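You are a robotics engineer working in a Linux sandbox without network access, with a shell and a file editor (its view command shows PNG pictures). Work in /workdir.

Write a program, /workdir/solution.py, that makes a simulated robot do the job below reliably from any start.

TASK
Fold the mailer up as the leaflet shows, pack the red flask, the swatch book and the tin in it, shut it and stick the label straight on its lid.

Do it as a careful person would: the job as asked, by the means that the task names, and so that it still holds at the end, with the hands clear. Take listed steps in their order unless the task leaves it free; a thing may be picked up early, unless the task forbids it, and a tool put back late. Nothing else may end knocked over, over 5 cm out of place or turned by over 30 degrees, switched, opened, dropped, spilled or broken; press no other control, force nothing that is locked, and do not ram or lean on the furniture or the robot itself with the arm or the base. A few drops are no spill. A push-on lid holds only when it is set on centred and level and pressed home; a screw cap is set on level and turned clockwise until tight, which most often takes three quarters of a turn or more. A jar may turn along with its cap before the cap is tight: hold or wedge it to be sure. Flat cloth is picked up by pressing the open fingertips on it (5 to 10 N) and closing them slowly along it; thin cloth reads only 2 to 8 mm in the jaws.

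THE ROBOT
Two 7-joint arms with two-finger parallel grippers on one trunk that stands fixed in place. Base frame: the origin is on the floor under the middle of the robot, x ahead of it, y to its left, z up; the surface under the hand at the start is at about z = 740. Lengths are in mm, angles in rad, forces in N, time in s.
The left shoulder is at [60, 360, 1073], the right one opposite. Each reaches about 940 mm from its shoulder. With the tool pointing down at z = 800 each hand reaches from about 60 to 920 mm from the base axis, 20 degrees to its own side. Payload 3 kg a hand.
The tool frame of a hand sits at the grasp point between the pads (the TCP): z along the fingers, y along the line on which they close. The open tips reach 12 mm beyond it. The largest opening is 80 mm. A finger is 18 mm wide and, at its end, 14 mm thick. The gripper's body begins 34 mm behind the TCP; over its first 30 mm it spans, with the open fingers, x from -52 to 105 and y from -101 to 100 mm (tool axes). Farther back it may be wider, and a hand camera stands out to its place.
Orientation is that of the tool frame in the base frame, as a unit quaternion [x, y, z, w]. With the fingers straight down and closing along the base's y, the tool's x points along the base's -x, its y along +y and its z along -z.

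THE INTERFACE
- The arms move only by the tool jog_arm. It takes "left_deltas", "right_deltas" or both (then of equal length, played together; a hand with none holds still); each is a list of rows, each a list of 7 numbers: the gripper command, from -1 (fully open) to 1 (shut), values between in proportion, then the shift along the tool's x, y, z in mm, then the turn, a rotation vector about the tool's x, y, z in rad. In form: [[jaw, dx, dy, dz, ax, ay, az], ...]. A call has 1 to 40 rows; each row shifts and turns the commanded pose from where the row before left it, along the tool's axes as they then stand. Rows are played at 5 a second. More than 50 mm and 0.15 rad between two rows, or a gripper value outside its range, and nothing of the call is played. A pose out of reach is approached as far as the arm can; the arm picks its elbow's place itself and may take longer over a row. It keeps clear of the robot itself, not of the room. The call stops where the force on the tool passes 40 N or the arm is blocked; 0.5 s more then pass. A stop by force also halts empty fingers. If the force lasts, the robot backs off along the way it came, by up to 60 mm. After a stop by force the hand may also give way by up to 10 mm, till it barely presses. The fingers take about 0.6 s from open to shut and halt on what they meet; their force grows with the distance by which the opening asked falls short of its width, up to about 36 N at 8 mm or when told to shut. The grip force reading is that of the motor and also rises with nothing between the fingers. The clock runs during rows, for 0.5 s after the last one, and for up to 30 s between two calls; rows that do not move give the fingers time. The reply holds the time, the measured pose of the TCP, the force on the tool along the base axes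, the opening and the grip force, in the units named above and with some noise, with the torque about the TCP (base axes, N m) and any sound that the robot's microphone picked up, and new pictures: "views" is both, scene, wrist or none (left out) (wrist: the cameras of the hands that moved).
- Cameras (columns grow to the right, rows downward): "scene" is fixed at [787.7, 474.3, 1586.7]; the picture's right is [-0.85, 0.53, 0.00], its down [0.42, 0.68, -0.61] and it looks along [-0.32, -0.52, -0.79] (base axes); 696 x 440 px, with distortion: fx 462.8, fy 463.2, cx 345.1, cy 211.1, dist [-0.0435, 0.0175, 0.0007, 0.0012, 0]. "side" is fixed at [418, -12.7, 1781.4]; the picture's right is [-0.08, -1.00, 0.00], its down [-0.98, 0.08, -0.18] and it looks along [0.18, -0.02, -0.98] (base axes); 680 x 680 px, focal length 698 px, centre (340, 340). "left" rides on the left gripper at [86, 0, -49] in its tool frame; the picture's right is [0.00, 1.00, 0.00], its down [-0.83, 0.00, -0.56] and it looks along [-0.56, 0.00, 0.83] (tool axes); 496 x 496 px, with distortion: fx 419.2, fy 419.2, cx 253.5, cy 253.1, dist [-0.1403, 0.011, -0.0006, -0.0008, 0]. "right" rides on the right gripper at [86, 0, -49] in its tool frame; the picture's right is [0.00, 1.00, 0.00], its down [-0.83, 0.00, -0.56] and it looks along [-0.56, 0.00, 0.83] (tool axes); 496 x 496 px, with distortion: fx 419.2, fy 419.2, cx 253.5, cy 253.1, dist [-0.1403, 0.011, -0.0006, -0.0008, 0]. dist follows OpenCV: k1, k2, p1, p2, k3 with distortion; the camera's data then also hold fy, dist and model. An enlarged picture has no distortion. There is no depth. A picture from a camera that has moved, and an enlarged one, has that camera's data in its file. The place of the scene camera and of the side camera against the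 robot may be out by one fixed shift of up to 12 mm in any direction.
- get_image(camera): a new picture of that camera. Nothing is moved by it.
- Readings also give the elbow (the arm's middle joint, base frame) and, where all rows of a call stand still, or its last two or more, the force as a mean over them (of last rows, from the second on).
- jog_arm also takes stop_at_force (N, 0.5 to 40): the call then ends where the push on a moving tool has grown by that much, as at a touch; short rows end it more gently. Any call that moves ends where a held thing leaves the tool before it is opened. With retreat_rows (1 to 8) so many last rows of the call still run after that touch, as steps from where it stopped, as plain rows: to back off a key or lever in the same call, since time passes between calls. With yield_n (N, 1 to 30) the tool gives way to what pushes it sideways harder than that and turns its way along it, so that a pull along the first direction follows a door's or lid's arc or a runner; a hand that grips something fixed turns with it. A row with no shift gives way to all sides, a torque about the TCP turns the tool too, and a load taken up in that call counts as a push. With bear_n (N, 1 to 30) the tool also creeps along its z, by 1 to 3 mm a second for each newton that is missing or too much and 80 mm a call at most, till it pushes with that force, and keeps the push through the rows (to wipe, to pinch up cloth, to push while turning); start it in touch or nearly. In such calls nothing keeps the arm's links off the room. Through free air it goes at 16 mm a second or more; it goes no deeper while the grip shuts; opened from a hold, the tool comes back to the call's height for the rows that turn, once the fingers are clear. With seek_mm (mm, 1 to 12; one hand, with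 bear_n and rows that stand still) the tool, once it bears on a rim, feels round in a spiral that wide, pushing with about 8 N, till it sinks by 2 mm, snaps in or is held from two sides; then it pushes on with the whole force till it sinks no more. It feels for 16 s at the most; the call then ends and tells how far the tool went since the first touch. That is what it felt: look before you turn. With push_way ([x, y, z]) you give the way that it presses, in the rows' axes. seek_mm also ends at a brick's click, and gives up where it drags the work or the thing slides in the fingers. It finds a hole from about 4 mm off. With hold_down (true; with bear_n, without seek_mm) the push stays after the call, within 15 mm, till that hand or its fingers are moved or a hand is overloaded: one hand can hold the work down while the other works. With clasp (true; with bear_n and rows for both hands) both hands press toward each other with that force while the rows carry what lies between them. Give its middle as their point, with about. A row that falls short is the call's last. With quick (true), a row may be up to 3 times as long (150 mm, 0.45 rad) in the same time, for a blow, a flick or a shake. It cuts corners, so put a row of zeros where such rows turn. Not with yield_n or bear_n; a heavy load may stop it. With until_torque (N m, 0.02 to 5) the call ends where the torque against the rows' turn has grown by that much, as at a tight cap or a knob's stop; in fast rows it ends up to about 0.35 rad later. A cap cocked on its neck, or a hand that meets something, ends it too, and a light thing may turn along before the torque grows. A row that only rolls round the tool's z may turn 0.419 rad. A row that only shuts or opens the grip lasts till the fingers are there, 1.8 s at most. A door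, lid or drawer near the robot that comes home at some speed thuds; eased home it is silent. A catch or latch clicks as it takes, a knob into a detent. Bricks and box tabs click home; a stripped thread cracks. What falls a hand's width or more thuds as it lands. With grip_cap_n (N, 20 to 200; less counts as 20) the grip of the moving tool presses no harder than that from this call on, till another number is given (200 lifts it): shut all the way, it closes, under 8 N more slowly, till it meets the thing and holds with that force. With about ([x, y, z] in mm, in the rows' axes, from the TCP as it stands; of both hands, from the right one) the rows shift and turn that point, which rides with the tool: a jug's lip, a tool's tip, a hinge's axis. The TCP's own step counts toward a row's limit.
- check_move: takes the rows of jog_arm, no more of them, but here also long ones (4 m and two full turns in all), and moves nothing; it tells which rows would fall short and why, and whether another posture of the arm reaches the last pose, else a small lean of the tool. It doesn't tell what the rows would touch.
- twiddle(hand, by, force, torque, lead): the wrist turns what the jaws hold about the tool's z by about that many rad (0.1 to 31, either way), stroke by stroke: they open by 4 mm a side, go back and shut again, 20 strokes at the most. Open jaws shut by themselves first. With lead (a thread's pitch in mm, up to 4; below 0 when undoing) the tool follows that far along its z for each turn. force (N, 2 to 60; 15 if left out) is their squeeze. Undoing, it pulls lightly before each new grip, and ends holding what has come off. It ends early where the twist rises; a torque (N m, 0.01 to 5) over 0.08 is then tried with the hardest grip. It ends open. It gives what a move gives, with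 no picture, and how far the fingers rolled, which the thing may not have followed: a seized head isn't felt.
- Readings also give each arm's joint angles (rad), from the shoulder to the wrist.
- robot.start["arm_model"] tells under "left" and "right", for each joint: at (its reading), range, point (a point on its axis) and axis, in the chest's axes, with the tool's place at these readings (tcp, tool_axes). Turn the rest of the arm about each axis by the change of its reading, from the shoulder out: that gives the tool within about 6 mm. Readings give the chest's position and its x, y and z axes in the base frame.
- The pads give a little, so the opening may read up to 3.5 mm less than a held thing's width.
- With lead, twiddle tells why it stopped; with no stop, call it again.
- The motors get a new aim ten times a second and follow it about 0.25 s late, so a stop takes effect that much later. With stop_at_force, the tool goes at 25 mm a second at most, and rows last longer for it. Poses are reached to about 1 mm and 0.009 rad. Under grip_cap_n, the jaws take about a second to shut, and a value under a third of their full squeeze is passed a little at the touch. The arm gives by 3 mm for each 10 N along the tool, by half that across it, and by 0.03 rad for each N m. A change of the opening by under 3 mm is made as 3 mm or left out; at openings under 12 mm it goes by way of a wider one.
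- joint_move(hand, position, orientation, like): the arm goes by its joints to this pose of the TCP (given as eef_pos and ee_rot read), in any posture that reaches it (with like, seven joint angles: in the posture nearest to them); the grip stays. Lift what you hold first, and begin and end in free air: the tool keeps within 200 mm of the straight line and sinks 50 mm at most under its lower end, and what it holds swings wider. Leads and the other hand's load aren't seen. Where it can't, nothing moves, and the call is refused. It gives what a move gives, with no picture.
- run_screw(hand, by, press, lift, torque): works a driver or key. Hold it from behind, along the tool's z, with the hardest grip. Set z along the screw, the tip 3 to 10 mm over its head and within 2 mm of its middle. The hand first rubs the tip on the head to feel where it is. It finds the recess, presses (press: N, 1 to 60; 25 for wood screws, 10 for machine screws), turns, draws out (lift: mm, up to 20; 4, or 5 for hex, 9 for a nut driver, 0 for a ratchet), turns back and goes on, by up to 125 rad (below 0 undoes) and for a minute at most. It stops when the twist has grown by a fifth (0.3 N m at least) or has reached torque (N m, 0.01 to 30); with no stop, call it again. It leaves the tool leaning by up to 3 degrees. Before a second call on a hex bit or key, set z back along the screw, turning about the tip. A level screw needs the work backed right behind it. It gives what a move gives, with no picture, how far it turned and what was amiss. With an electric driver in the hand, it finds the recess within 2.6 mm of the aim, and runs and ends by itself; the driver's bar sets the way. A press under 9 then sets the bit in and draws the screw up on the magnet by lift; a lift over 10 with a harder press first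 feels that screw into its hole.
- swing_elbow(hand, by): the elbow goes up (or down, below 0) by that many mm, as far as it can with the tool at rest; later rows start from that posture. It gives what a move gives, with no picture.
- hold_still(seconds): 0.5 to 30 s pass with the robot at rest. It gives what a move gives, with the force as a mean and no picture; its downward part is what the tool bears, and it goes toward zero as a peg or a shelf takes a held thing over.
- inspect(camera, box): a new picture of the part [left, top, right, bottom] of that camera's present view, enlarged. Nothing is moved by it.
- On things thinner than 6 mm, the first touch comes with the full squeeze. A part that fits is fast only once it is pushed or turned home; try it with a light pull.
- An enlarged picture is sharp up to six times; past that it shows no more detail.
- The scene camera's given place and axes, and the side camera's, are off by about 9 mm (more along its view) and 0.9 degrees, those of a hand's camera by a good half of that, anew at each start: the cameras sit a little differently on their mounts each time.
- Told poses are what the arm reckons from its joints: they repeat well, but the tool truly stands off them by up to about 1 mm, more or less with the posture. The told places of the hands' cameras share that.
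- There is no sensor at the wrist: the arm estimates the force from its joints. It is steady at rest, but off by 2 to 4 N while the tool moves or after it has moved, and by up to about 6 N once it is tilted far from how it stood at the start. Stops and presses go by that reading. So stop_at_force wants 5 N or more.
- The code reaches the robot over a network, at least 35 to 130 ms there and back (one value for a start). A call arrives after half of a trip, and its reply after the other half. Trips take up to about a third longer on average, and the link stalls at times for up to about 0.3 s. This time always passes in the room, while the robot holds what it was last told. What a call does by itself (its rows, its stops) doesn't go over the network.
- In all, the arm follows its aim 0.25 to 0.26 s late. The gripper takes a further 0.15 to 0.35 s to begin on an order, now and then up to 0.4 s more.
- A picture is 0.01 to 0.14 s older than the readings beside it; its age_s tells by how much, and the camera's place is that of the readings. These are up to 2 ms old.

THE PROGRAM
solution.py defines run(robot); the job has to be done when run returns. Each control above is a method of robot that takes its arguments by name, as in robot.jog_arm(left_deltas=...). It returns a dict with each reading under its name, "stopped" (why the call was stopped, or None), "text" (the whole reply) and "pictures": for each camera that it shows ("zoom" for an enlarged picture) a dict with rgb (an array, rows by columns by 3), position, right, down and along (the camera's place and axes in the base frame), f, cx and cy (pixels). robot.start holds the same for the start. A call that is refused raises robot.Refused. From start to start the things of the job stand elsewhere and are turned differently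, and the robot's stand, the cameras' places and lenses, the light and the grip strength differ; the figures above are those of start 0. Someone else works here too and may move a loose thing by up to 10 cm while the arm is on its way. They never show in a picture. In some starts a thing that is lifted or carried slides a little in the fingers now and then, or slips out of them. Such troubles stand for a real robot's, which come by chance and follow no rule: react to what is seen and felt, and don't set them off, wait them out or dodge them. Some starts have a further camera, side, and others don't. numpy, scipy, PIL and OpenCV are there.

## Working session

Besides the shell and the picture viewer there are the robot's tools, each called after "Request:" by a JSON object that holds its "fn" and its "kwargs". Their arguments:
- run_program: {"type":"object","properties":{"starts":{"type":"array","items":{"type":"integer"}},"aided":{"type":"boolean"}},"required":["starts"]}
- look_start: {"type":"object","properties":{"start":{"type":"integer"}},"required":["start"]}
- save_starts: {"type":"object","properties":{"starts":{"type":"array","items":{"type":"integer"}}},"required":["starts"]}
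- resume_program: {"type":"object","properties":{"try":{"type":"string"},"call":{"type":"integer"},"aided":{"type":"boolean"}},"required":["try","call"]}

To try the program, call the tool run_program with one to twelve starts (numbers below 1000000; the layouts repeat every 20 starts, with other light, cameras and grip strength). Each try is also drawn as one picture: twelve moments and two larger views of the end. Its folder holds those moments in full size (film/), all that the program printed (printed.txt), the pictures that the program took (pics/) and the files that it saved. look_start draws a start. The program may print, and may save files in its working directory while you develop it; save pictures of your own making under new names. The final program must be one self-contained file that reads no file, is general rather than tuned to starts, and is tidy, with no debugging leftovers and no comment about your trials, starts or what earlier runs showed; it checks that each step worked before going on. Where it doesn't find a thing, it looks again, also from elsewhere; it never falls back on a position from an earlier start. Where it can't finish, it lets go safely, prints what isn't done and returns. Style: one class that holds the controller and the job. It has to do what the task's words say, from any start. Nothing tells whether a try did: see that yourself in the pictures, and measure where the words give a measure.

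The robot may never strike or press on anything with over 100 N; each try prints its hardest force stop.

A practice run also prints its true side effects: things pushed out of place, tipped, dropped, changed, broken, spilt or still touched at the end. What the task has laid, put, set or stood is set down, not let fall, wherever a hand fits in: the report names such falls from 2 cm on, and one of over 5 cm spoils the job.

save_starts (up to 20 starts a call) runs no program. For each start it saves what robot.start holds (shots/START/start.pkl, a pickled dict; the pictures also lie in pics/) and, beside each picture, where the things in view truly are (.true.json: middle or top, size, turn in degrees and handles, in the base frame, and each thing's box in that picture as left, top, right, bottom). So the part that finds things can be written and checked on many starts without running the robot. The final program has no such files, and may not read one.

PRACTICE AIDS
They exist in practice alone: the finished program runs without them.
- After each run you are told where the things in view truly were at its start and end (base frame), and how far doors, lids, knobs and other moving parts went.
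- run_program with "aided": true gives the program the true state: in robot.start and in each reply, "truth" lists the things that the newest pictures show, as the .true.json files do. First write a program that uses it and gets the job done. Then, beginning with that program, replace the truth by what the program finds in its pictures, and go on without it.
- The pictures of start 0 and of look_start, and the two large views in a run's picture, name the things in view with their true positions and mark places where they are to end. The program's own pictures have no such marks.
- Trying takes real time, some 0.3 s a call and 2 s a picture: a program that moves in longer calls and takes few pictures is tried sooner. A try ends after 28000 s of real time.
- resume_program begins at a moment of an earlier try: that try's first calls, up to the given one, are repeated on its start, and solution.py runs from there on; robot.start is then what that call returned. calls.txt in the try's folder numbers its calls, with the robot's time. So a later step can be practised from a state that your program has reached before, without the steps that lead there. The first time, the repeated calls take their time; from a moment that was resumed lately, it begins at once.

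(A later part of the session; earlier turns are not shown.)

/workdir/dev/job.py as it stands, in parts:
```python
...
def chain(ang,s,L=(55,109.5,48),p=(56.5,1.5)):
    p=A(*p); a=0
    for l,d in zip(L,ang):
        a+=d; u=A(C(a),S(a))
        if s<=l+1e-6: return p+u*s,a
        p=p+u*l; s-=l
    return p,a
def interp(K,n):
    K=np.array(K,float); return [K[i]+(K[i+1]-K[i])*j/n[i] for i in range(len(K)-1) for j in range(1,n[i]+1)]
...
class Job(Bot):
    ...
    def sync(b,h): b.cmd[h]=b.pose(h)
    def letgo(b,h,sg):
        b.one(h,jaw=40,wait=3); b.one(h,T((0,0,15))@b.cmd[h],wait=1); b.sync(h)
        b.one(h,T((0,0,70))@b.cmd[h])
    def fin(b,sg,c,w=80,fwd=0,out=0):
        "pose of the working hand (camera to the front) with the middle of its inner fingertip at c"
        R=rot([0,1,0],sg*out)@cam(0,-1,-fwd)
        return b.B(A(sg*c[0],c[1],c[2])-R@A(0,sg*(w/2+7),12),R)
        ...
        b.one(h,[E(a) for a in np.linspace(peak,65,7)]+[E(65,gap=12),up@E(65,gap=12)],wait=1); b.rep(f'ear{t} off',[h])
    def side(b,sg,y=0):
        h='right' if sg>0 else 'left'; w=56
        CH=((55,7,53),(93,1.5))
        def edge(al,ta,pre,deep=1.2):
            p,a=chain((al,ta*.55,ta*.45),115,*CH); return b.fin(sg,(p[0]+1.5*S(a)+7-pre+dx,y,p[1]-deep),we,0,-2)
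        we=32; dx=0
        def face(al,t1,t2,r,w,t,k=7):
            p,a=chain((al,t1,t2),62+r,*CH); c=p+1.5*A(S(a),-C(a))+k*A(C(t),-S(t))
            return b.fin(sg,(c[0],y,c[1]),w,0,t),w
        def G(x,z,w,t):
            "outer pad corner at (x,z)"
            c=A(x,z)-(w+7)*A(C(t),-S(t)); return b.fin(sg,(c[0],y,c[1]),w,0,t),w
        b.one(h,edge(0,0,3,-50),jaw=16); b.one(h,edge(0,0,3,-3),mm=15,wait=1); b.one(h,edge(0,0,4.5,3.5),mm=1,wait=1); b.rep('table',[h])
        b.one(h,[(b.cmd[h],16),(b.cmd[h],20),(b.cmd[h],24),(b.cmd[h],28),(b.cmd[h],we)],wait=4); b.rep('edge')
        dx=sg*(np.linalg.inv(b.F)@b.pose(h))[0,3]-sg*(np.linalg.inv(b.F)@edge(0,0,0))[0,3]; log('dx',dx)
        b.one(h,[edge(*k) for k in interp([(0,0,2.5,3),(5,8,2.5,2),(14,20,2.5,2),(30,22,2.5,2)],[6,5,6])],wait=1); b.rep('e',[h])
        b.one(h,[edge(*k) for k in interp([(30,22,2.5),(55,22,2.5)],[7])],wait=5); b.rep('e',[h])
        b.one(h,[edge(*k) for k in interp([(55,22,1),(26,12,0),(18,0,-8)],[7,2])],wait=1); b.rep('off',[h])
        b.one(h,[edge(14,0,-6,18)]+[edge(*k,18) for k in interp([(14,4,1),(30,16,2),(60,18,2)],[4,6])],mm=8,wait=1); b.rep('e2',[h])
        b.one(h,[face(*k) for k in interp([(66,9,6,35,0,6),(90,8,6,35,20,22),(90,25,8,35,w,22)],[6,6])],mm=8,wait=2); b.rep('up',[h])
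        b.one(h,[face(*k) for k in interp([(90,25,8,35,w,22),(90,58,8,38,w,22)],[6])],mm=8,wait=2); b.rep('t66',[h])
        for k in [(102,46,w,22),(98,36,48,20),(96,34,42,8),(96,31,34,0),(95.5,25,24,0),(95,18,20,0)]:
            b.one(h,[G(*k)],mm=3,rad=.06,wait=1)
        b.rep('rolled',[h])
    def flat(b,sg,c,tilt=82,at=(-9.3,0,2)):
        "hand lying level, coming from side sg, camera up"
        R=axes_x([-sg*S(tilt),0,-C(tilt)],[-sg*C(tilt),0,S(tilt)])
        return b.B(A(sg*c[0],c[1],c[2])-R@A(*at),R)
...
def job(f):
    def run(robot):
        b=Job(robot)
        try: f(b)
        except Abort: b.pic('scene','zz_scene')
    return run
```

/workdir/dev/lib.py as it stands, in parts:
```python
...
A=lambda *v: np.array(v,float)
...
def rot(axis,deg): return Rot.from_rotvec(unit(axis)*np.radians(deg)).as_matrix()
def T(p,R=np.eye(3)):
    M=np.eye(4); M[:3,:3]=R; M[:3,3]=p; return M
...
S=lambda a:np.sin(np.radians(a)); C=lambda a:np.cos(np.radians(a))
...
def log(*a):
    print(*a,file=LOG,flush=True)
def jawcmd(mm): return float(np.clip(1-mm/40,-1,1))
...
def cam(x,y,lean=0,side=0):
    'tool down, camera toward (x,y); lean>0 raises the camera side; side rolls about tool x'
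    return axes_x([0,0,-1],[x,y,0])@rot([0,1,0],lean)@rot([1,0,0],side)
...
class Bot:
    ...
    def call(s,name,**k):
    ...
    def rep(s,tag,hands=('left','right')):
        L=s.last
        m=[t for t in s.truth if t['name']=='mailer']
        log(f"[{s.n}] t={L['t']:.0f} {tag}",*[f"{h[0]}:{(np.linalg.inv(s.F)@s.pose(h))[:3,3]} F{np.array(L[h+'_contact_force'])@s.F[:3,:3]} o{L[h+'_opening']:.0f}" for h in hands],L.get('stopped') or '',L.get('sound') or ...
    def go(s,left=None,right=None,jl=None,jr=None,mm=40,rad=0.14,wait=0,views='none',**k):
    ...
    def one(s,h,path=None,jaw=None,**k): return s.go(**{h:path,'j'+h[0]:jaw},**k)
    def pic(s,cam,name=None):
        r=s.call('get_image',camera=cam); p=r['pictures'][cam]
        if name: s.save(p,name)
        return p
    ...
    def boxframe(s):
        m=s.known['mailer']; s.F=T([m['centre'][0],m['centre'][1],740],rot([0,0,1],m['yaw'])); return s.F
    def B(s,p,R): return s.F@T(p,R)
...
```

Request:
{"fn": "resume_program", "kwargs": {"try": "047_start18", "call": 112, "aided": true}}

```text
start 18: the program ran to its end; ended at 324 s after 20 calls; force stops 0; side effects: none; picture: runs/062_start18/film.png
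truly, at the start (base frame, mm): mailer middle [542.0, 18.0, 742.0], turned -149.0 degrees; red flask middle [513.0, 276.0, 749.0], turned 25.0 degrees; mailer inside top [544.0, 15.0, 743.0], turned -149.0 degrees; swatch book middle [590.0, 340.0, 748.0], turned 2.0 degrees; tin middle [415.0, 385.0, 749.0], turned -53.0 degrees; label middle [451.0, -357.0, 815.0], turned -65.0 degrees; mailer tuck flap middle [667.0, -192.0, 741.0], turned to 0.0 degrees (shut 90.0, open 0.0); mailer lid middle [627.0, -125.0, 742.0], turned to 0.0 degrees (shut 90.0, open 0.0); mailer left lid wing middle [715.0, -74.0, 742.0], turned to 0.0 degrees (shut 90.0, open 0.0); mailer right lid wing middle [540.0, -178.0, 742.0], turned to -0.0 degrees (shut 90.0, open 0.0); mailer back wall middle [585.0, -54.0, 742.0], turned to -0.1 degrees (shut 90.0, open 0.0); mailer left front ear middle [598.0, 148.0, 742.0], turned to -0.0 degrees (shut 90.0, open 0.0); label feeder middle [491.0, -338.0, 777.0], turned -65.0 degrees; mailer left back ear middle [683.0, 6.0, 742.0], turned to -0.0 degrees (shut 90.0, open 0.0); mailer right back ear middle [486.0, -112.0, 742.0], turned to -0.0 degrees (shut 90.0, open 0.0); mailer leaflet middle [882.0, 18.0, 873.0], turned -90.0 degrees
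truly, at the end (base frame, mm): mailer middle [543.0, 72.0, 741.0], turned -90.0 degrees; red flask middle [467.0, 297.0, 749.0], turned -10.0 degrees; mailer inside top [547.0, 72.0, 743.0], turned -90.0 degrees; label middle [451.0, -357.0, 815.0], turned -65.0 degrees; mailer right wall top middle [543.0, -18.0, 797.0], turned to 80.3 degrees (shut 90.0, open 0.0); mailer left front ear middle [510.0, 165.0, 769.0], turned to 84.5 degrees (shut 90.0, open 0.0); mailer right inner wall middle [543.0, -14.0, 771.0], turned to 98.9 degrees (shut 90.0, open 0.0); mailer right outer wall middle [543.0, -21.0, 769.0], turned to 89.5 degrees (shut 90.0, open 0.0); mailer left back ear middle [577.0, 168.0, 769.0], turned to 77.2 degrees (shut 90.0, open 0.0); mailer right front ear middle [510.0, -18.0, 769.0], turned to 89.5 degrees (shut 90.0, open 0.0); mailer right back ear middle [576.0, -18.0, 769.0], turned to 89.5 degrees (shut 90.0, open 0.0); mailer left outer wall middle [543.0, 193.0, 742.0], turned to 0.1 degrees (shut 90.0, open 0.0); mailer right lid wing middle [616.0, -30.0, 851.0], turned to -0.2 degrees (shut 90.0, open 0.0); mailer left lid wing middle [616.0, 174.0, 851.0], turned to -0.0 degrees (shut 90.0, open 0.0); mailer left inner wall middle [543.0, 255.0, 742.0], turned to -0.0 degrees (shut 90.0, open 0.0); mailer front wall middle [485.0, 73.0, 769.0], turned to 87.5 degrees (shut 90.0, open 0.0)
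truly, parts that move: mailer tuck flap turns from 90 (shut) to 0 (open) degrees: 0 at the start, 0 to 0 on the way, 0 at the end; mailer lid turns from 90 (shut) to 0 (open) degrees: 0 at the start, 0 to 0 on the way, 0 at the end; mailer left lid wing turns from 90 (shut) to 0 (open) degrees: 0 at the start, 0 to 0 on the way, -0 at the end; mailer right lid wing turns from 90 (shut) to 0 (open) degrees: -0 at the start, -0.3 to -0 on the way, -0.2 at the end; mailer back wall turns from 90 (shut) to 0 (open) degrees: -0.1 at the start, -0.1 to 91.5 on the way, 87.6 at the end; mailer left front ear turns from 90 (shut) to 0 (open) degrees: -0 at the start, -0 to 85.4 on the way, 84.5 at the end; mailer left back ear turns from 90 (shut) to 0 (open) degrees: -0 at the start, -0 to 77.7 on the way, 77.2 at the end; mailer right back ear turns from 90 (shut) to 0 (open) degrees: -0 at the start, -0 to 89.5 on the way, 89.5 at the end
```

```bash
cd /workdir; dev/L 250
```

```text
/workdir/runs/062_start18
released [88.7, 72.5, 93.0] [72.79, 5.12] [83.9, 83.9, 89.3, 89.3] z 30.5 20.3 [-0.6, -0.9, -0.3] [542.0, 71.0, 742.0]
9 [89.9, 69.3, 109.4] [85.53, 3.27] [83.4, 83.8, 89.5, 89.5] z 30.6 10.0 [-1.6, -1.2, 2.7] [543.0, 72.0, 741.0]
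press [89.8, 73.1, 107.1] [86.85, 2.83] [83.2, 83.8, 89.5, 89.5] z 25.9 9.4 [-2.1, -0.5, 5.3] [543.0, 72.0, 741.0]
press [89.7, 76.4, 103.8] [86.74, 2.46] [83.2, 83.8, 89.5, 89.5] z 25.3 9.4 [-1.6, 0.5, 9.9] [543.0, 72.0, 742.0]
press [89.6, 78.8, 101.6] [86.88, 2.19] [83.3, 83.8, 89.5, 89.5] z 25.0 9.2 [-3.9, -1.1, 17.8] [543.0, 73.0, 742.0]
press [89.6, 79.0, 101.4] [86.87, 2.16] [83.3, 83.8, 89.5, 89.5] z 24.9 9.2 [-4.1, -3.6, 24.2] [543.0, 73.0, 742.0]
  ~ heard: click, click
press [89.6, 80.2, 100.2] [86.84, 2.02] [83.4, 83.8, 89.5, 89.5] z 24.8 9.2 [-5.7, -5.1, 30.9] [543.0, 73.0, 742.0]
open [89.5, 80.3, 98.9] [85.67, 2.03] [87.5, 87.6, 89.5, 89.5] z 24.9 40.2 [-1.2, -0.2, 1.2] [543.0, 72.0, 741.0]
up [89.5, 80.3, 98.9] [85.67, 2.03] [87.5, 87.6, 89.5, 89.5] z 86.4 40.2 [-1.8, -1.1, 0.9] [543.0, 72.0, 741.0]
```

```bash
cd /workdir
cat > solution.py <<'E'
import sys,os; sys.path.insert(0,'/workdir/dev')
from job import *
@job
def run(b):
    b.pic('scene'); b.boxframe(); B=b.B; b.jaw['right']=jawcmd(20); b.jaw['left']=1
    b.strict=False
    R=cam(0,-1); V='both'
    def tab(tag):
        b.pic('scene'); 
        k={t['name']:t.get('now') for t in b.known.values()}; a=[k.get('mailer right '+n,0) for n in('outer wall','wall top','inner wall')]
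        log(tag,a,np.round(chain(a,62+55.7,(55.05,6.9,56),(93.25,1.5))[0],2).tolist(),[k.get('mailer '+n) for n in('front wall','back wall','right front ear','right back ear')],'z',round(b.last['right_eef_pos'][2]-740,2),b.last['right_opening'],b.last['right_finger_force'],b.last['right_contact_force'],b.known['mailer']['centre'])
    P=lambda z,x=89.2:B((x,-6,z),R)
    H=B((0,-56.5,1.5),np.eye(3))
    b.go(left=H@T((0,0,0),rot([1,0,0],4))@np.linalg.inv(H)@b.cmd['left'],rad=.02,wait=2,views=V); tab('tilted')
    b.go(right=[P(24.5,85)],mm=2,wait=2,views=V); tab('light')
    b.go(right=[P(30,85)],mm=2)
    b.go(right=[P(30)],jr=9.5,wait=5,views=V); tab('9')
    for d in (6,3,3,3,3,2,1):
        r=b.call('jog_arm',right_deltas=[[b.jaw['right'],0,0,q,0,0,0] for q in [d/5]*5+[0,0]],views=V); tab('press')
        if r['stopped'] or 'click' in r['text']: break
    log(r['text'][-400:]); log({k:v for k,v in r.items() if k not in('pictures','truth','text')})
    b.call('jog_arm',right_deltas=[[b.jaw['right'],0,0,-3,0,0,0]]*3)
    b.sync('right')
    b.go(jr=40,wait=5,views=V); tab('open')
    b.go(right=[P(90)],wait=5,views=V); tab('up')
E
```

```text
(no output)
```

Request:
{"fn": "resume_program", "kwargs": {"try": "047_start18", "call": 98, "aided": true}}

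```text
start 18: the program ran to its end; ended at 307 s after 26 calls; force stops 1, the hardest at 40 N; side effects: proof box front is still touched; picture: runs/063_start18/film.png
truly, at the start (base frame, mm): mailer middle [542.0, 18.0, 742.0], turned -149.0 degrees; red flask middle [513.0, 276.0, 749.0], turned 25.0 degrees; mailer inside top [544.0, 15.0, 743.0], turned -149.0 degrees; swatch book middle [590.0, 340.0, 748.0], turned 2.0 degrees; tin middle [415.0, 385.0, 749.0], turned -53.0 degrees; label middle [451.0, -357.0, 815.0], turned -65.0 degrees; mailer tuck flap middle [667.0, -192.0, 741.0], turned to 0.0 degrees (shut 90.0, open 0.0); mailer lid middle [627.0, -125.0, 742.0], turned to 0.0 degrees (shut 90.0, open 0.0); mailer left lid wing middle [715.0, -74.0, 742.0], turned to 0.0 degrees (shut 90.0, open 0.0); mailer right lid wing middle [540.0, -178.0, 742.0], turned to -0.0 degrees (shut 90.0, open 0.0); mailer back wall middle [585.0, -54.0, 742.0], turned to -0.1 degrees (shut 90.0, open 0.0); mailer left front ear middle [598.0, 148.0, 742.0], turned to -0.0 degrees (shut 90.0, open 0.0); label feeder middle [491.0, -338.0, 777.0], turned -65.0 degrees; mailer left back ear middle [683.0, 6.0, 742.0], turned to -0.0 degrees (shut 90.0, open 0.0); mailer right back ear middle [486.0, -112.0, 742.0], turned to -0.0 degrees (shut 90.0, open 0.0); mailer leaflet middle [882.0, 18.0, 873.0], turned -90.0 degrees
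truly, at the end (base frame, mm): mailer middle [541.0, 72.0, 742.0], turned -90.0 degrees; mailer inside top [545.0, 72.0, 743.0], turned -90.0 degrees; swatch book middle [574.0, 343.0, 748.0], turned -14.0 degrees; label middle [451.0, -357.0, 815.0], turned -65.0 degrees; mailer left front ear middle [508.0, 163.0, 769.0], turned to 85.8 degrees (shut 90.0, open 0.0); mailer right inner wall middle [541.0, -31.0, 801.0], turned to 64.2 degrees (shut 90.0, open 0.0); mailer right wall top middle [541.0, -56.0, 788.0], turned to 43.4 degrees (shut 90.0, open 0.0); mailer right front ear middle [508.0, -21.0, 769.0], turned to 84.8 degrees (shut 90.0, open 0.0); mailer right outer wall middle [541.0, -39.0, 763.0], turned to 50.9 degrees (shut 90.0, open 0.0); mailer left outer wall middle [540.0, 193.0, 742.0], turned to 0.7 degrees (shut 90.0, open 0.0); mailer front wall middle [483.0, 71.0, 769.0], turned to 87.7 degrees (shut 90.0, open 0.0); mailer right lid wing middle [625.0, -30.0, 848.0], turned to -0.3 degrees (shut 90.0, open 0.0); mailer left wall top middle [540.0, 223.0, 742.0], turned to -0.0 degrees (shut 90.0, open 0.0); mailer left back ear middle [577.0, 167.0, 771.0], turned to 76.5 degrees (shut 90.0, open 0.0); mailer left inner wall middle [540.0, 254.0, 743.0], turned to -0.0 degrees (shut 90.0, open 0.0); mailer back wall middle [601.0, 72.0, 769.0], turned to 81.5 degrees (shut 90.0, open 0.0)
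truly, parts that move: mailer tuck flap turns from 90 (shut) to 0 (open) degrees: 0 at the start, 0 to 0 on the way, 0 at the end; mailer lid turns from 90 (shut) to 0 (open) degrees: 0 at the start, -12.2 to 0 on the way, -12.1 at the end; mailer left lid wing turns from 90 (shut) to 0 (open) degrees: 0 at the start, 0 to 0 on the way, -0 at the end; mailer right lid wing turns from 90 (shut) to 0 (open) degrees: -0 at the start, -0.3 to -0 on the way, -0.3 at the end; mailer back wall turns from 90 (shut) to 0 (open) degrees: -0.1 at the start, -0.1 to 82.7 on the way, 81.5 at the end; mailer left front ear turns from 90 (shut) to 0 (open) degrees: -0 at the start, -0 to 85.9 on the way, 85.8 at the end; mailer left back ear turns from 90 (shut) to 0 (open) degrees: -0 at the start, -0 to 76.6 on the way, 76.5 at the end; mailer right back ear turns from 90 (shut) to 0 (open) degrees: -0 at the start, -11.2 to 138.9 on the way, 89.3 at the end
```

```bash
cd /workdir; dev/L 1250
```

```text
/workdir/runs/063_start18
tilted [88.8, 71.4, 94.4] [73.11, 5.13] [87.6, 82.2, 89.4, 89.3] z 30.6 20.2 1.2 [-1.7, -1.5, 0.7] [541.0, 71.0, 742.0]
light [89.3, 74.0, 94.4] [75.44, 4.06] [87.6, 82.3, 89.4, 89.3] z 25.5 20.4 1.1 [-1.7, -2.4, 4.2] [541.0, 71.0, 741.0]
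  !! call 7 stopped in row 6 (right hand): the held thing left the tool; the commanded pose is now the measured one
9 [90.0, 69.7, 94.4] [71.51, 5.33] [87.7, 82.7, 89.6, 89.3] z 30.1 10.2 2.7 [0.2, -3.6, 0.8] [540.0, 72.0, 742.0]
press [90.1, 69.1, 94.4] [70.96, 5.52] [87.7, 82.7, 89.6, 89.3] z 26.4 10.7 3.3 [-1.1, -4.9, 3.6] [541.0, 72.0, 741.0]
press [90.2, 69.1, 94.4] [70.96, 5.48] [87.7, 82.7, 89.7, 89.3] z 26.0 10.7 3.7 [-3.0, -6.3, 10.6] [541.0, 72.0, 741.0]
press [89.9, 69.5, 94.4] [71.33, 5.44] [87.7, 82.7, 89.5, 89.3] z 25.9 10.8 3.8 [-4.7, -5.7, 18.1] [541.0, 72.0, 742.0]
press [90.0, 69.7, 94.4] [71.51, 5.33] [87.6, 82.7, 89.6, 89.3] z 25.7 10.9 3.7 [-6.9, -7.6, 24.7] [541.0, 72.0, 742.0]
press [90.2, 69.7, 94.4] [71.49, 5.25] [87.6, 82.7, 89.7, 89.3] z 25.6 11.0 4.7 [-9.1, -9.4, 32.0] [541.0, 72.0, 742.0]
  !! call 20 stopped in row 7 (right hand): the force on the tool passed its limit at 40 N (the readings are from after the stop); the commanded pose is now the measured one
press [90.0, 69.2, 94.4] [71.06, 5.52] [87.7, 82.7, 89.6, 89.3] z 25.9 10.6 3.0 [-0.9, -4.4, 1.1] [541.0, 72.0, 742.0]
elbow: [322.0, -301.9, 1258.9]
right joints allow a turn about the tool's z of: [0.524, -4.887]
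chest position: [0.2, -0.2, 1073.1]
chest axes: [[1.0, 0.0, 0.0], [0.0, 1.0, 0.0001], [0.0, -0.0001, 1.0]]
stops so far: 1, the hardest at 40 N
stopped in row 7 (right hand): the force on the tool passed its limit at 40 N (the readings are from after the stop); the commanded pose is now the measured one
{'stopped': 'stopped in row 7 (right hand): the force on the tool passed its limit at 40 N (the readings are from after the stop); the commanded pose is now the measured one', 't': 301.3, 'left_eef_pos': [483.8, 148.2, 762.9], 'left_ee_rot': [0.706, 0.708, 0.012, 0.015], 'left_contact_force': [-0.9, 2.6, -0.7], 'left_mean force': [0.5, 2.86, -1.91], 'left_torque': [0.21, -0.21, 0.23], 'left_opening': 2.8, 'left_finger_force': 25.2, 'left_joint angles': [-1.946, -0.572, 2.559, 2.393, 0.927, 0.358, -1.765], 'left_elbow': [186.0, 162.9, 1301.0], 'right_eef_pos': [536.6, -17.7, 765.9], 'right_ee_rot': [-0.003, 1.0, 0.002, 0.005], 'right_contact_force': [-0.9, -4.4, 1.1], 'right_mean force': [-10.88, -11.27, 37.24], 'right_torque': [0.24, -0.01, -0.11], 'right_opening': 10.6, 'right_finger_force': 3.0, 'right_joint angles': [0.059, 0.737, 0.538, 2.012, -0.698, 0.567, 1.08], 'right_elbow': [322.0, -301.9, 1258.9], "right joints allow a turn about the tool's z of": [0.524, -4.887], 'chest position': [0.2, -0.2, 1073.1], 'chest axes': [[1.0, 0.0, 0.0], [0.0, 1.0, 0.0001], [0.0, -0.0001, 1.0]], 'stops so far': '1, the hardest at 40 N', 'stopped in row 7 (right hand)': 'the force on the tool passed its limit at 40 N (the readings are from a
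open [88.0, 61.0, 93.3] [63.34, 10.71] [87.8, 82.4, 89.3, 89.3] z 34.3 40.4 0.2 [-1.2, 1.1, -0.7] [540.0, 71.0, 741.0]
up [50.9, 43.4, 64.2] [75.58, 71.53] [87.7, 81.5, 84.8, 89.3] z 91.6 40.2 0.0 [-2.0, 0.4, 0.0] [541.0, 72.0, 742.0]
```

```bash
cd /workdir; python3 - <<'E'
s=open('solution.py').read()
s=s.replace("""    b.go(right=[P(24.5,85)],mm=2,wait=2,views=V); tab('light')
    b.go(right=[P(30,85)],mm=2)
""","").replace("jr=9.5","jr=7.5").replace("    log(r['text'][-400:]); log({k:v for k,v in r.items() if k not in('pictures','truth','text')})\n","").replace("(6,3,3,3,3,2,1)","(6,3,3,3,3,1)")
open('solution.py','w').write(s)
E
```

```text
(no output)
```

Request:
{"fn": "resume_program", "kwargs": {"try": "047_start18", "call": 98, "aided": true}}

```text
start 18: the program ran to its end; ended at 301 s after 20 calls; force stops 0; side effects: proof box front is still touched; picture: runs/064_start18/film.png
truly, at the start (base frame, mm): mailer middle [542.0, 18.0, 742.0], turned -149.0 degrees; red flask middle [513.0, 276.0, 749.0], turned 25.0 degrees; mailer inside top [544.0, 15.0, 743.0], turned -149.0 degrees; swatch book middle [590.0, 340.0, 748.0], turned 2.0 degrees; tin middle [415.0, 385.0, 749.0], turned -53.0 degrees; label middle [451.0, -357.0, 815.0], turned -65.0 degrees; mailer tuck flap middle [667.0, -192.0, 741.0], turned to 0.0 degrees (shut 90.0, open 0.0); mailer lid middle [627.0, -125.0, 742.0], turned to 0.0 degrees (shut 90.0, open 0.0); mailer left lid wing middle [715.0, -74.0, 742.0], turned to 0.0 degrees (shut 90.0, open 0.0); mailer right lid wing middle [540.0, -178.0, 742.0], turned to -0.0 degrees (shut 90.0, open 0.0); mailer back wall middle [585.0, -54.0, 742.0], turned to -0.1 degrees (shut 90.0, open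 0.0); mailer left front ear middle [598.0, 148.0, 742.0], turned to -0.0 degrees (shut 90.0, open 0.0); label feeder middle [491.0, -338.0, 777.0], turned -65.0 degrees; mailer left back ear middle [683.0, 6.0, 742.0], turned to -0.0 degrees (shut 90.0, open 0.0); mailer right back ear middle [486.0, -112.0, 742.0], turned to -0.0 degrees (shut 90.0, open 0.0); mailer leaflet middle [882.0, 18.0, 873.0], turned -90.0 degrees
truly, at the end (base frame, mm): mailer middle [540.0, 71.0, 742.0], turned -90.0 degrees; mailer inside top [544.0, 71.0, 743.0], turned -90.0 degrees; swatch book middle [574.0, 343.0, 748.0], turned -14.0 degrees; label middle [451.0, -357.0, 815.0], turned -65.0 degrees; mailer left front ear middle [507.0, 163.0, 768.0], turned to 85.8 degrees (shut 90.0, open 0.0); mailer right wall top middle [540.0, -19.0, 797.0], turned to 81.0 degrees (shut 90.0, open 0.0); mailer right inner wall middle [541.0, -15.0, 771.0], turned to 98.2 degrees (shut 90.0, open 0.0); mailer right outer wall middle [541.0, -22.0, 769.0], turned to 89.5 degrees (shut 90.0, open 0.0); mailer right front ear middle [508.0, -19.0, 769.0], turned to 89.5 degrees (shut 90.0, open 0.0); mailer left outer wall middle [540.0, 192.0, 742.0], turned to 0.3 degrees (shut 90.0, open 0.0); mailer front wall middle [483.0, 71.0, 769.0], turned to 88.2 degrees (shut 90.0, open 0.0); mailer right lid wing middle [613.0, -31.0, 851.0], turned to -0.3 degrees (shut 90.0, open 0.0); mailer left back ear middle [573.0, 167.0, 769.0], turned to 76.5 degrees (shut 90.0, open 0.0); mailer left wall top middle [540.0, 223.0, 742.0], turned to -0.0 degrees (shut 90.0, open 0.0); mailer lid middle [612.0, 71.0, 850.0], turned to -12.1 degrees (shut 90.0, open 0.0); mailer left inner wall middle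 [540.0, 253.0, 742.0], turned to -0.0 degrees (shut 90.0, open 0.0)
truly, parts that move: mailer tuck flap turns from 90 (shut) to 0 (open) degrees: 0 at the start, 0 to 0 on the way, 0 at the end; mailer lid turns from 90 (shut) to 0 (open) degrees: 0 at the start, -12.1 to 0 on the way, -12.1 at the end; mailer left lid wing turns from 90 (shut) to 0 (open) degrees: 0 at the start, 0 to 0 on the way, -0 at the end; mailer right lid wing turns from 90 (shut) to 0 (open) degrees: -0 at the start, -0.3 to -0 on the way, -0.3 at the end; mailer back wall turns from 90 (shut) to 0 (open) degrees: -0.1 at the start, -0.1 to 87.9 on the way, 87.9 at the end; mailer left front ear turns from 90 (shut) to 0 (open) degrees: -0 at the start, -0 to 85.8 on the way, 85.8 at the end; mailer left back ear turns from 90 (shut) to 0 (open) degrees: -0 at the start, -0 to 76.5 on the way, 76.5 at the end; mailer right back ear turns from 90 (shut) to 0 (open) degrees: -0 at the start, -0 to -0 on the way, -0 at the end
```

```bash
cd /workdir; dev/L 250
```

```text
/workdir/runs/064_start18
tilted [88.8, 71.4, 94.1] [72.82, 5.21] [87.6, 82.2, 89.4, None] z 30.6 20.2 1.2 [-1.7, -1.5, 0.7] [541.0, 71.0, 742.0]
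9 [90.0, 68.8, 94.1] [70.42, 5.76] [87.6, 82.6, 89.6, None] z 29.9 9.2 9.1 [-0.8, -4.6, 0.5] [541.0, 71.0, 742.0]
press [90.4, 69.7, 94.1] [71.2, 5.25] [87.6, 82.7, 89.8, None] z 29.3 9.4 9.8 [-4.0, -6.3, 12.1] [541.0, 72.0, 741.0]
press [90.1, 71.3, 94.1] [72.66, 4.78] [87.6, 82.8, 89.6, None] z 26.1 9.4 9.2 [-0.8, -5.0, 13.2] [541.0, 72.0, 741.0]
press [90.1, 73.0, 94.1] [74.2, 4.19] [87.6, 82.9, 89.6, None] z 25.6 9.4 9.6 [-2.3, -5.8, 18.2] [541.0, 72.0, 741.0]
press [90.0, 78.0, 94.1] [78.84, 2.76] [87.6, 83.3, 89.6, None] z 25.1 9.4 9.8 [-3.7, -7.0, 22.6] [541.0, 72.0, 741.0]
  ~ heard: click, click
press [90.0, 81.4, 94.1] [82.05, 2.0] [87.9, 87.8, 89.5, None] z 24.6 9.4 9.4 [-7.3, -10.1, 32.1] [541.0, 72.0, 741.0]
open [89.5, 81.0, 94.1] [81.68, 2.18] [88.2, 87.9, 89.5, None] z 24.9 40.4 0.0 [-1.5, 0.4, 2.6] [540.0, 71.0, 742.0]
up [89.5, 81.0, 98.2] [85.66, 1.95] [88.2, 87.9, 89.5, None] z 86.5 40.4 0.0 [-0.7, -0.1, 0.7] [540.0, 71.0, 742.0]
```

```bash
cd /workdir
tail -2 runs/064_start18/calls.txt; python3 - <<'E'
s=open('dev/job.py').read()
old=s[s.index("    def side(b,sg,y=0):"):s.index("    def flat(b,sg,c")]
new='''    def grip(b,sg,lean=18,x=55,z=36,tilt=2.5):
        h='left' if sg>0 else 'right'; R=rot([1,0,0],tilt)@cam(-sg,0,-lean); y=-57.7
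        b.one(h,[b.B((-sg*95,y,130),R)],jaw=30)
        b.one(h,[b.B((-sg*x,y,z),R)],mm=15)
        b.one(h,jaw=0,wait=5); b.rep('grip')
    def roll(b,sg,deg=62):
        h='left' if sg>0 else 'right'; H=b.B((sg*93,0,1.5),np.eye(3)); p0=b.cmd[h]
        P=lambda a:T((0,0,min(2.5,a/2)))@H@T((0,0,0),rot([0,1,0],sg*a))@np.linalg.inv(H)@p0
        b.one(h,[P(a) for a in np.linspace(0,deg,16)[1:]],wait=15); b.rep('rolled over'); b.pic('scene','a0')
        b.one(h,[P(a) for a in np.linspace(deg,4,15)]+[P(2),P(1),P(0)],wait=2); b.rep('back')
    def side(b,sg,y=0):
        h='right' if sg>0 else 'left'; w=56
        CH=((55,7,53),(93.2,1.5))
        def edge(al,pre,t):
            p,a=chain((al,0,0),115,*CH); c=p+1.5*A(S(a),-C(a))+(7+3-pre)*A(C(t),-S(t))-18*A(S(t),C(t))
            return b.fin(sg,(c[0],y,c[1]),0,0,t)
        def face(al,t1,t2,r,w,t,k=7):
            p,a=chain((al,t1,t2),62+r,*CH); c=p+1.5*A(S(a),-C(a))+k*A(C(t),-S(t))
            return b.fin(sg,(c[0],y,c[1]),w,0,t),w
        def G(x,z,w,t):
            "outer pad corner at (x,z)"
            c=A(x,z)-(w+7)*A(C(t),-S(t)); return b.fin(sg,(c[0],y,c[1]),w,0,t),w
        b.one(h,[b.fin(sg,(235,y,130),0),edge(22,-14,15)],jaw=0,mm=25)
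        b.one(h,[edge(*k) for k in interp([(22,-14,15),(24,2,18),(40,3,22),(70,3,22)],[4,5,7])],wait=1); b.rep('e2',[h])
        b.one(h,[face(*k) for k in interp([(70,3,3,35,0,22),(90,8,6,35,20,22),(90,25,8,35,w,22)],[5,6])],mm=8,wait=2); b.rep('up',[h])
        b.one(h,[face(*k) for k in interp([(90,25,8,35,w,22),(90,58,8,38,w,22)],[6])],mm=8,wait=2); b.rep('t66',[h])
        for k in [(102,46,w,22),(98,36,48,20),(96,34,42,8),(96,31,34,0),(95.5,25,24,0),(95,18,20,0)]:
            b.one(h,[G(*k)],mm=3,rad=.06,wait=1)
        b.rep('rolled',[h])
    def latch(b,sg,y=0):
        h='right' if sg>0 else 'left'; P=lambda z:b.B((sg*89.2,y,z),cam(0,-1))
        b.one(h,P(30),jaw=7.5,wait=5); b.rep('7.5',[h])
        for d in (8,4,3,3,1):
            r=b.call('jog_arm',**{h+'_deltas':[[b.jaw[h],0,0,q,0,0,0] for q in [d/5]*5+[0,0]]}); b.rep('press',[h])
            if r['stopped'] or 'click' in r['text']: break
        b.call('jog_arm',**{h+'_deltas':[[b.jaw[h],0,0,-4,0,0,0]]*3}); b.sync(h)
        b.one(h,jaw=30,wait=4); b.one(h,P(110)); b.rep('latched?',[h])
'''
s=s.replace(old,new)
open('dev/job.py','w').write(s)
E
cat > solution.py <<'E'
import sys,os; sys.path.insert(0,'/workdir/dev')
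from job import *
@job
def run(b):
    b.boxframe(); B=b.B; b.jaw['left']=1
    b.go(right=B((150,-70,150),cam(1,-1))); b.grip(-1)
    b.letgo('left',1); b.go(left=[B((-200,-80,200),cam(-1,-1)),B((-330,-40,300),cam(0,-1))])
    b.roll(-1); b.go(right=T((0,0,-3))@b.cmd['right'],mm=1)
    b.pic('scene'); b.boxframe()
    b.side(-1); b.latch(-1); b.pic('scene','a1')
E
```

```text
117 300.3 s jog_arm
118 300.5 s get_image
```

Request:
{"fn": "resume_program", "kwargs": {"try": "064_start18", "call": 118, "aided": true}}

```text
start 18: the program ran to its end; ended at 302 s after 2 calls; force stops 0; side effects: proof box front is still touched; picture: runs/065_start18/film.png
truly, at the start (base frame, mm): mailer middle [542.0, 18.0, 742.0], turned -149.0 degrees; red flask middle [513.0, 276.0, 749.0], turned 25.0 degrees; mailer inside top [544.0, 15.0, 743.0], turned -149.0 degrees; swatch book middle [590.0, 340.0, 748.0], turned 2.0 degrees; tin middle [415.0, 385.0, 749.0], turned -53.0 degrees; label middle [451.0, -357.0, 815.0], turned -65.0 degrees; mailer tuck flap middle [667.0, -192.0, 741.0], turned to 0.0 degrees (shut 90.0, open 0.0); mailer lid middle [627.0, -125.0, 742.0], turned to 0.0 degrees (shut 90.0, open 0.0); mailer left lid wing middle [715.0, -74.0, 742.0], turned to 0.0 degrees (shut 90.0, open 0.0); mailer right lid wing middle [540.0, -178.0, 742.0], turned to -0.0 degrees (shut 90.0, open 0.0); mailer back wall middle [585.0, -54.0, 742.0], turned to -0.1 degrees (shut 90.0, open 0.0); mailer left front ear middle [598.0, 148.0, 742.0], turned to -0.0 degrees (shut 90.0, open 0.0); label feeder middle [491.0, -338.0, 777.0], turned -65.0 degrees; mailer left back ear middle [683.0, 6.0, 742.0], turned to -0.0 degrees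 (shut 90.0, open 0.0); mailer right back ear middle [486.0, -112.0, 742.0], turned to -0.0 degrees (shut 90.0, open 0.0); mailer leaflet middle [882.0, 18.0, 873.0], turned -90.0 degrees
truly, at the end (base frame, mm): mailer middle [540.0, 71.0, 742.0], turned -90.0 degrees; mailer inside top [544.0, 71.0, 743.0], turned -90.0 degrees; swatch book middle [574.0, 343.0, 748.0], turned -14.0 degrees; tin middle [415.0, 385.0, 749.0], turned -53.0 degrees; label middle [451.0, -357.0, 815.0], turned -65.0 degrees; mailer left front ear middle [507.0, 163.0, 768.0], turned to 85.8 degrees (shut 90.0, open 0.0); mailer right wall top middle [540.0, -19.0, 797.0], turned to 81.0 degrees (shut 90.0, open 0.0); mailer left outer wall middle [540.0, 192.0, 742.0], turned to 0.3 degrees (shut 90.0, open 0.0); mailer front wall middle [483.0, 71.0, 769.0], turned to 88.2 degrees (shut 90.0, open 0.0); mailer right front ear middle [508.0, -19.0, 768.0], turned to 89.5 degrees (shut 90.0, open 0.0); mailer left back ear middle [573.0, 167.0, 769.0], turned to 76.5 degrees (shut 90.0, open 0.0); mailer right outer wall middle [540.0, -22.0, 769.0], turned to 89.5 degrees (shut 90.0, open 0.0); mailer right inner wall middle [540.0, -15.0, 771.0], turned to 98.2 degrees (shut 90.0, open 0.0); mailer left wall top middle [540.0, 223.0, 742.0], turned to -0.0 degrees (shut 90.0, open 0.0); mailer right lid wing middle [613.0, -31.0, 851.0], turned to -0.3 degrees (shut 90.0, open 0.0); mailer left inner wall middle [540.0, 253.0, 742.0], turned to -0.0 degrees (shut 90.0, open 0.0)
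truly, parts that move: mailer tuck flap turns from 90 (shut) to 0 (open) degrees: 0 at the start, 0 to 0 on the way, 0 at the end; mailer lid turns from 90 (shut) to 0 (open) degrees: 0 at the start, -12.1 to 0 on the way, -12.1 at the end; mailer left lid wing turns from 90 (shut) to 0 (open) degrees: 0 at the start, 0 to 0 on the way, 0 at the end; mailer right lid wing turns from 90 (shut) to 0 (open) degrees: -0 at the start, -0.3 to -0 on the way, -0.3 at the end; mailer back wall turns from 90 (shut) to 0 (open) degrees: -0.1 at the start, -0.1 to 87.9 on the way, 87.9 at the end; mailer left front ear turns from 90 (shut) to 0 (open) degrees: -0 at the start, -0 to 85.8 on the way, 85.8 at the end; mailer left back ear turns from 90 (shut) to 0 (open) degrees: -0 at the start, -0 to 76.5 on the way, 76.5 at the end; mailer right back ear turns from 90 (shut) to 0 (open) degrees: -0 at the start, -0 to -0 on the way, -0 at the end
```

```bash
cd /workdir; dev/L 250
```

```text
/workdir/runs/065_start18
  ?? off right 60.7 ['right hand out of reach, approached as far as the arm can: row 3 (row 3: the arm would meet the other arm; short by 6.0 mm and 0.035 rad)', "right joints allow a turn about the tool's z of: [0.698, 0.0]"]
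[1] t=302 ABORT l:[-76.5 -56.2  22.5] F[0.  2.5 7.2] o3 r:[116.5 -34.1 114.3] F[ 0.6 -2.  -0.5] o40   | bw=88 fw=88 lbe=76 lfe=86 rfe=90 riw=98 row=90 rwt=81 ([540.0, 71.0, 742.0], -90.0, 0)
```

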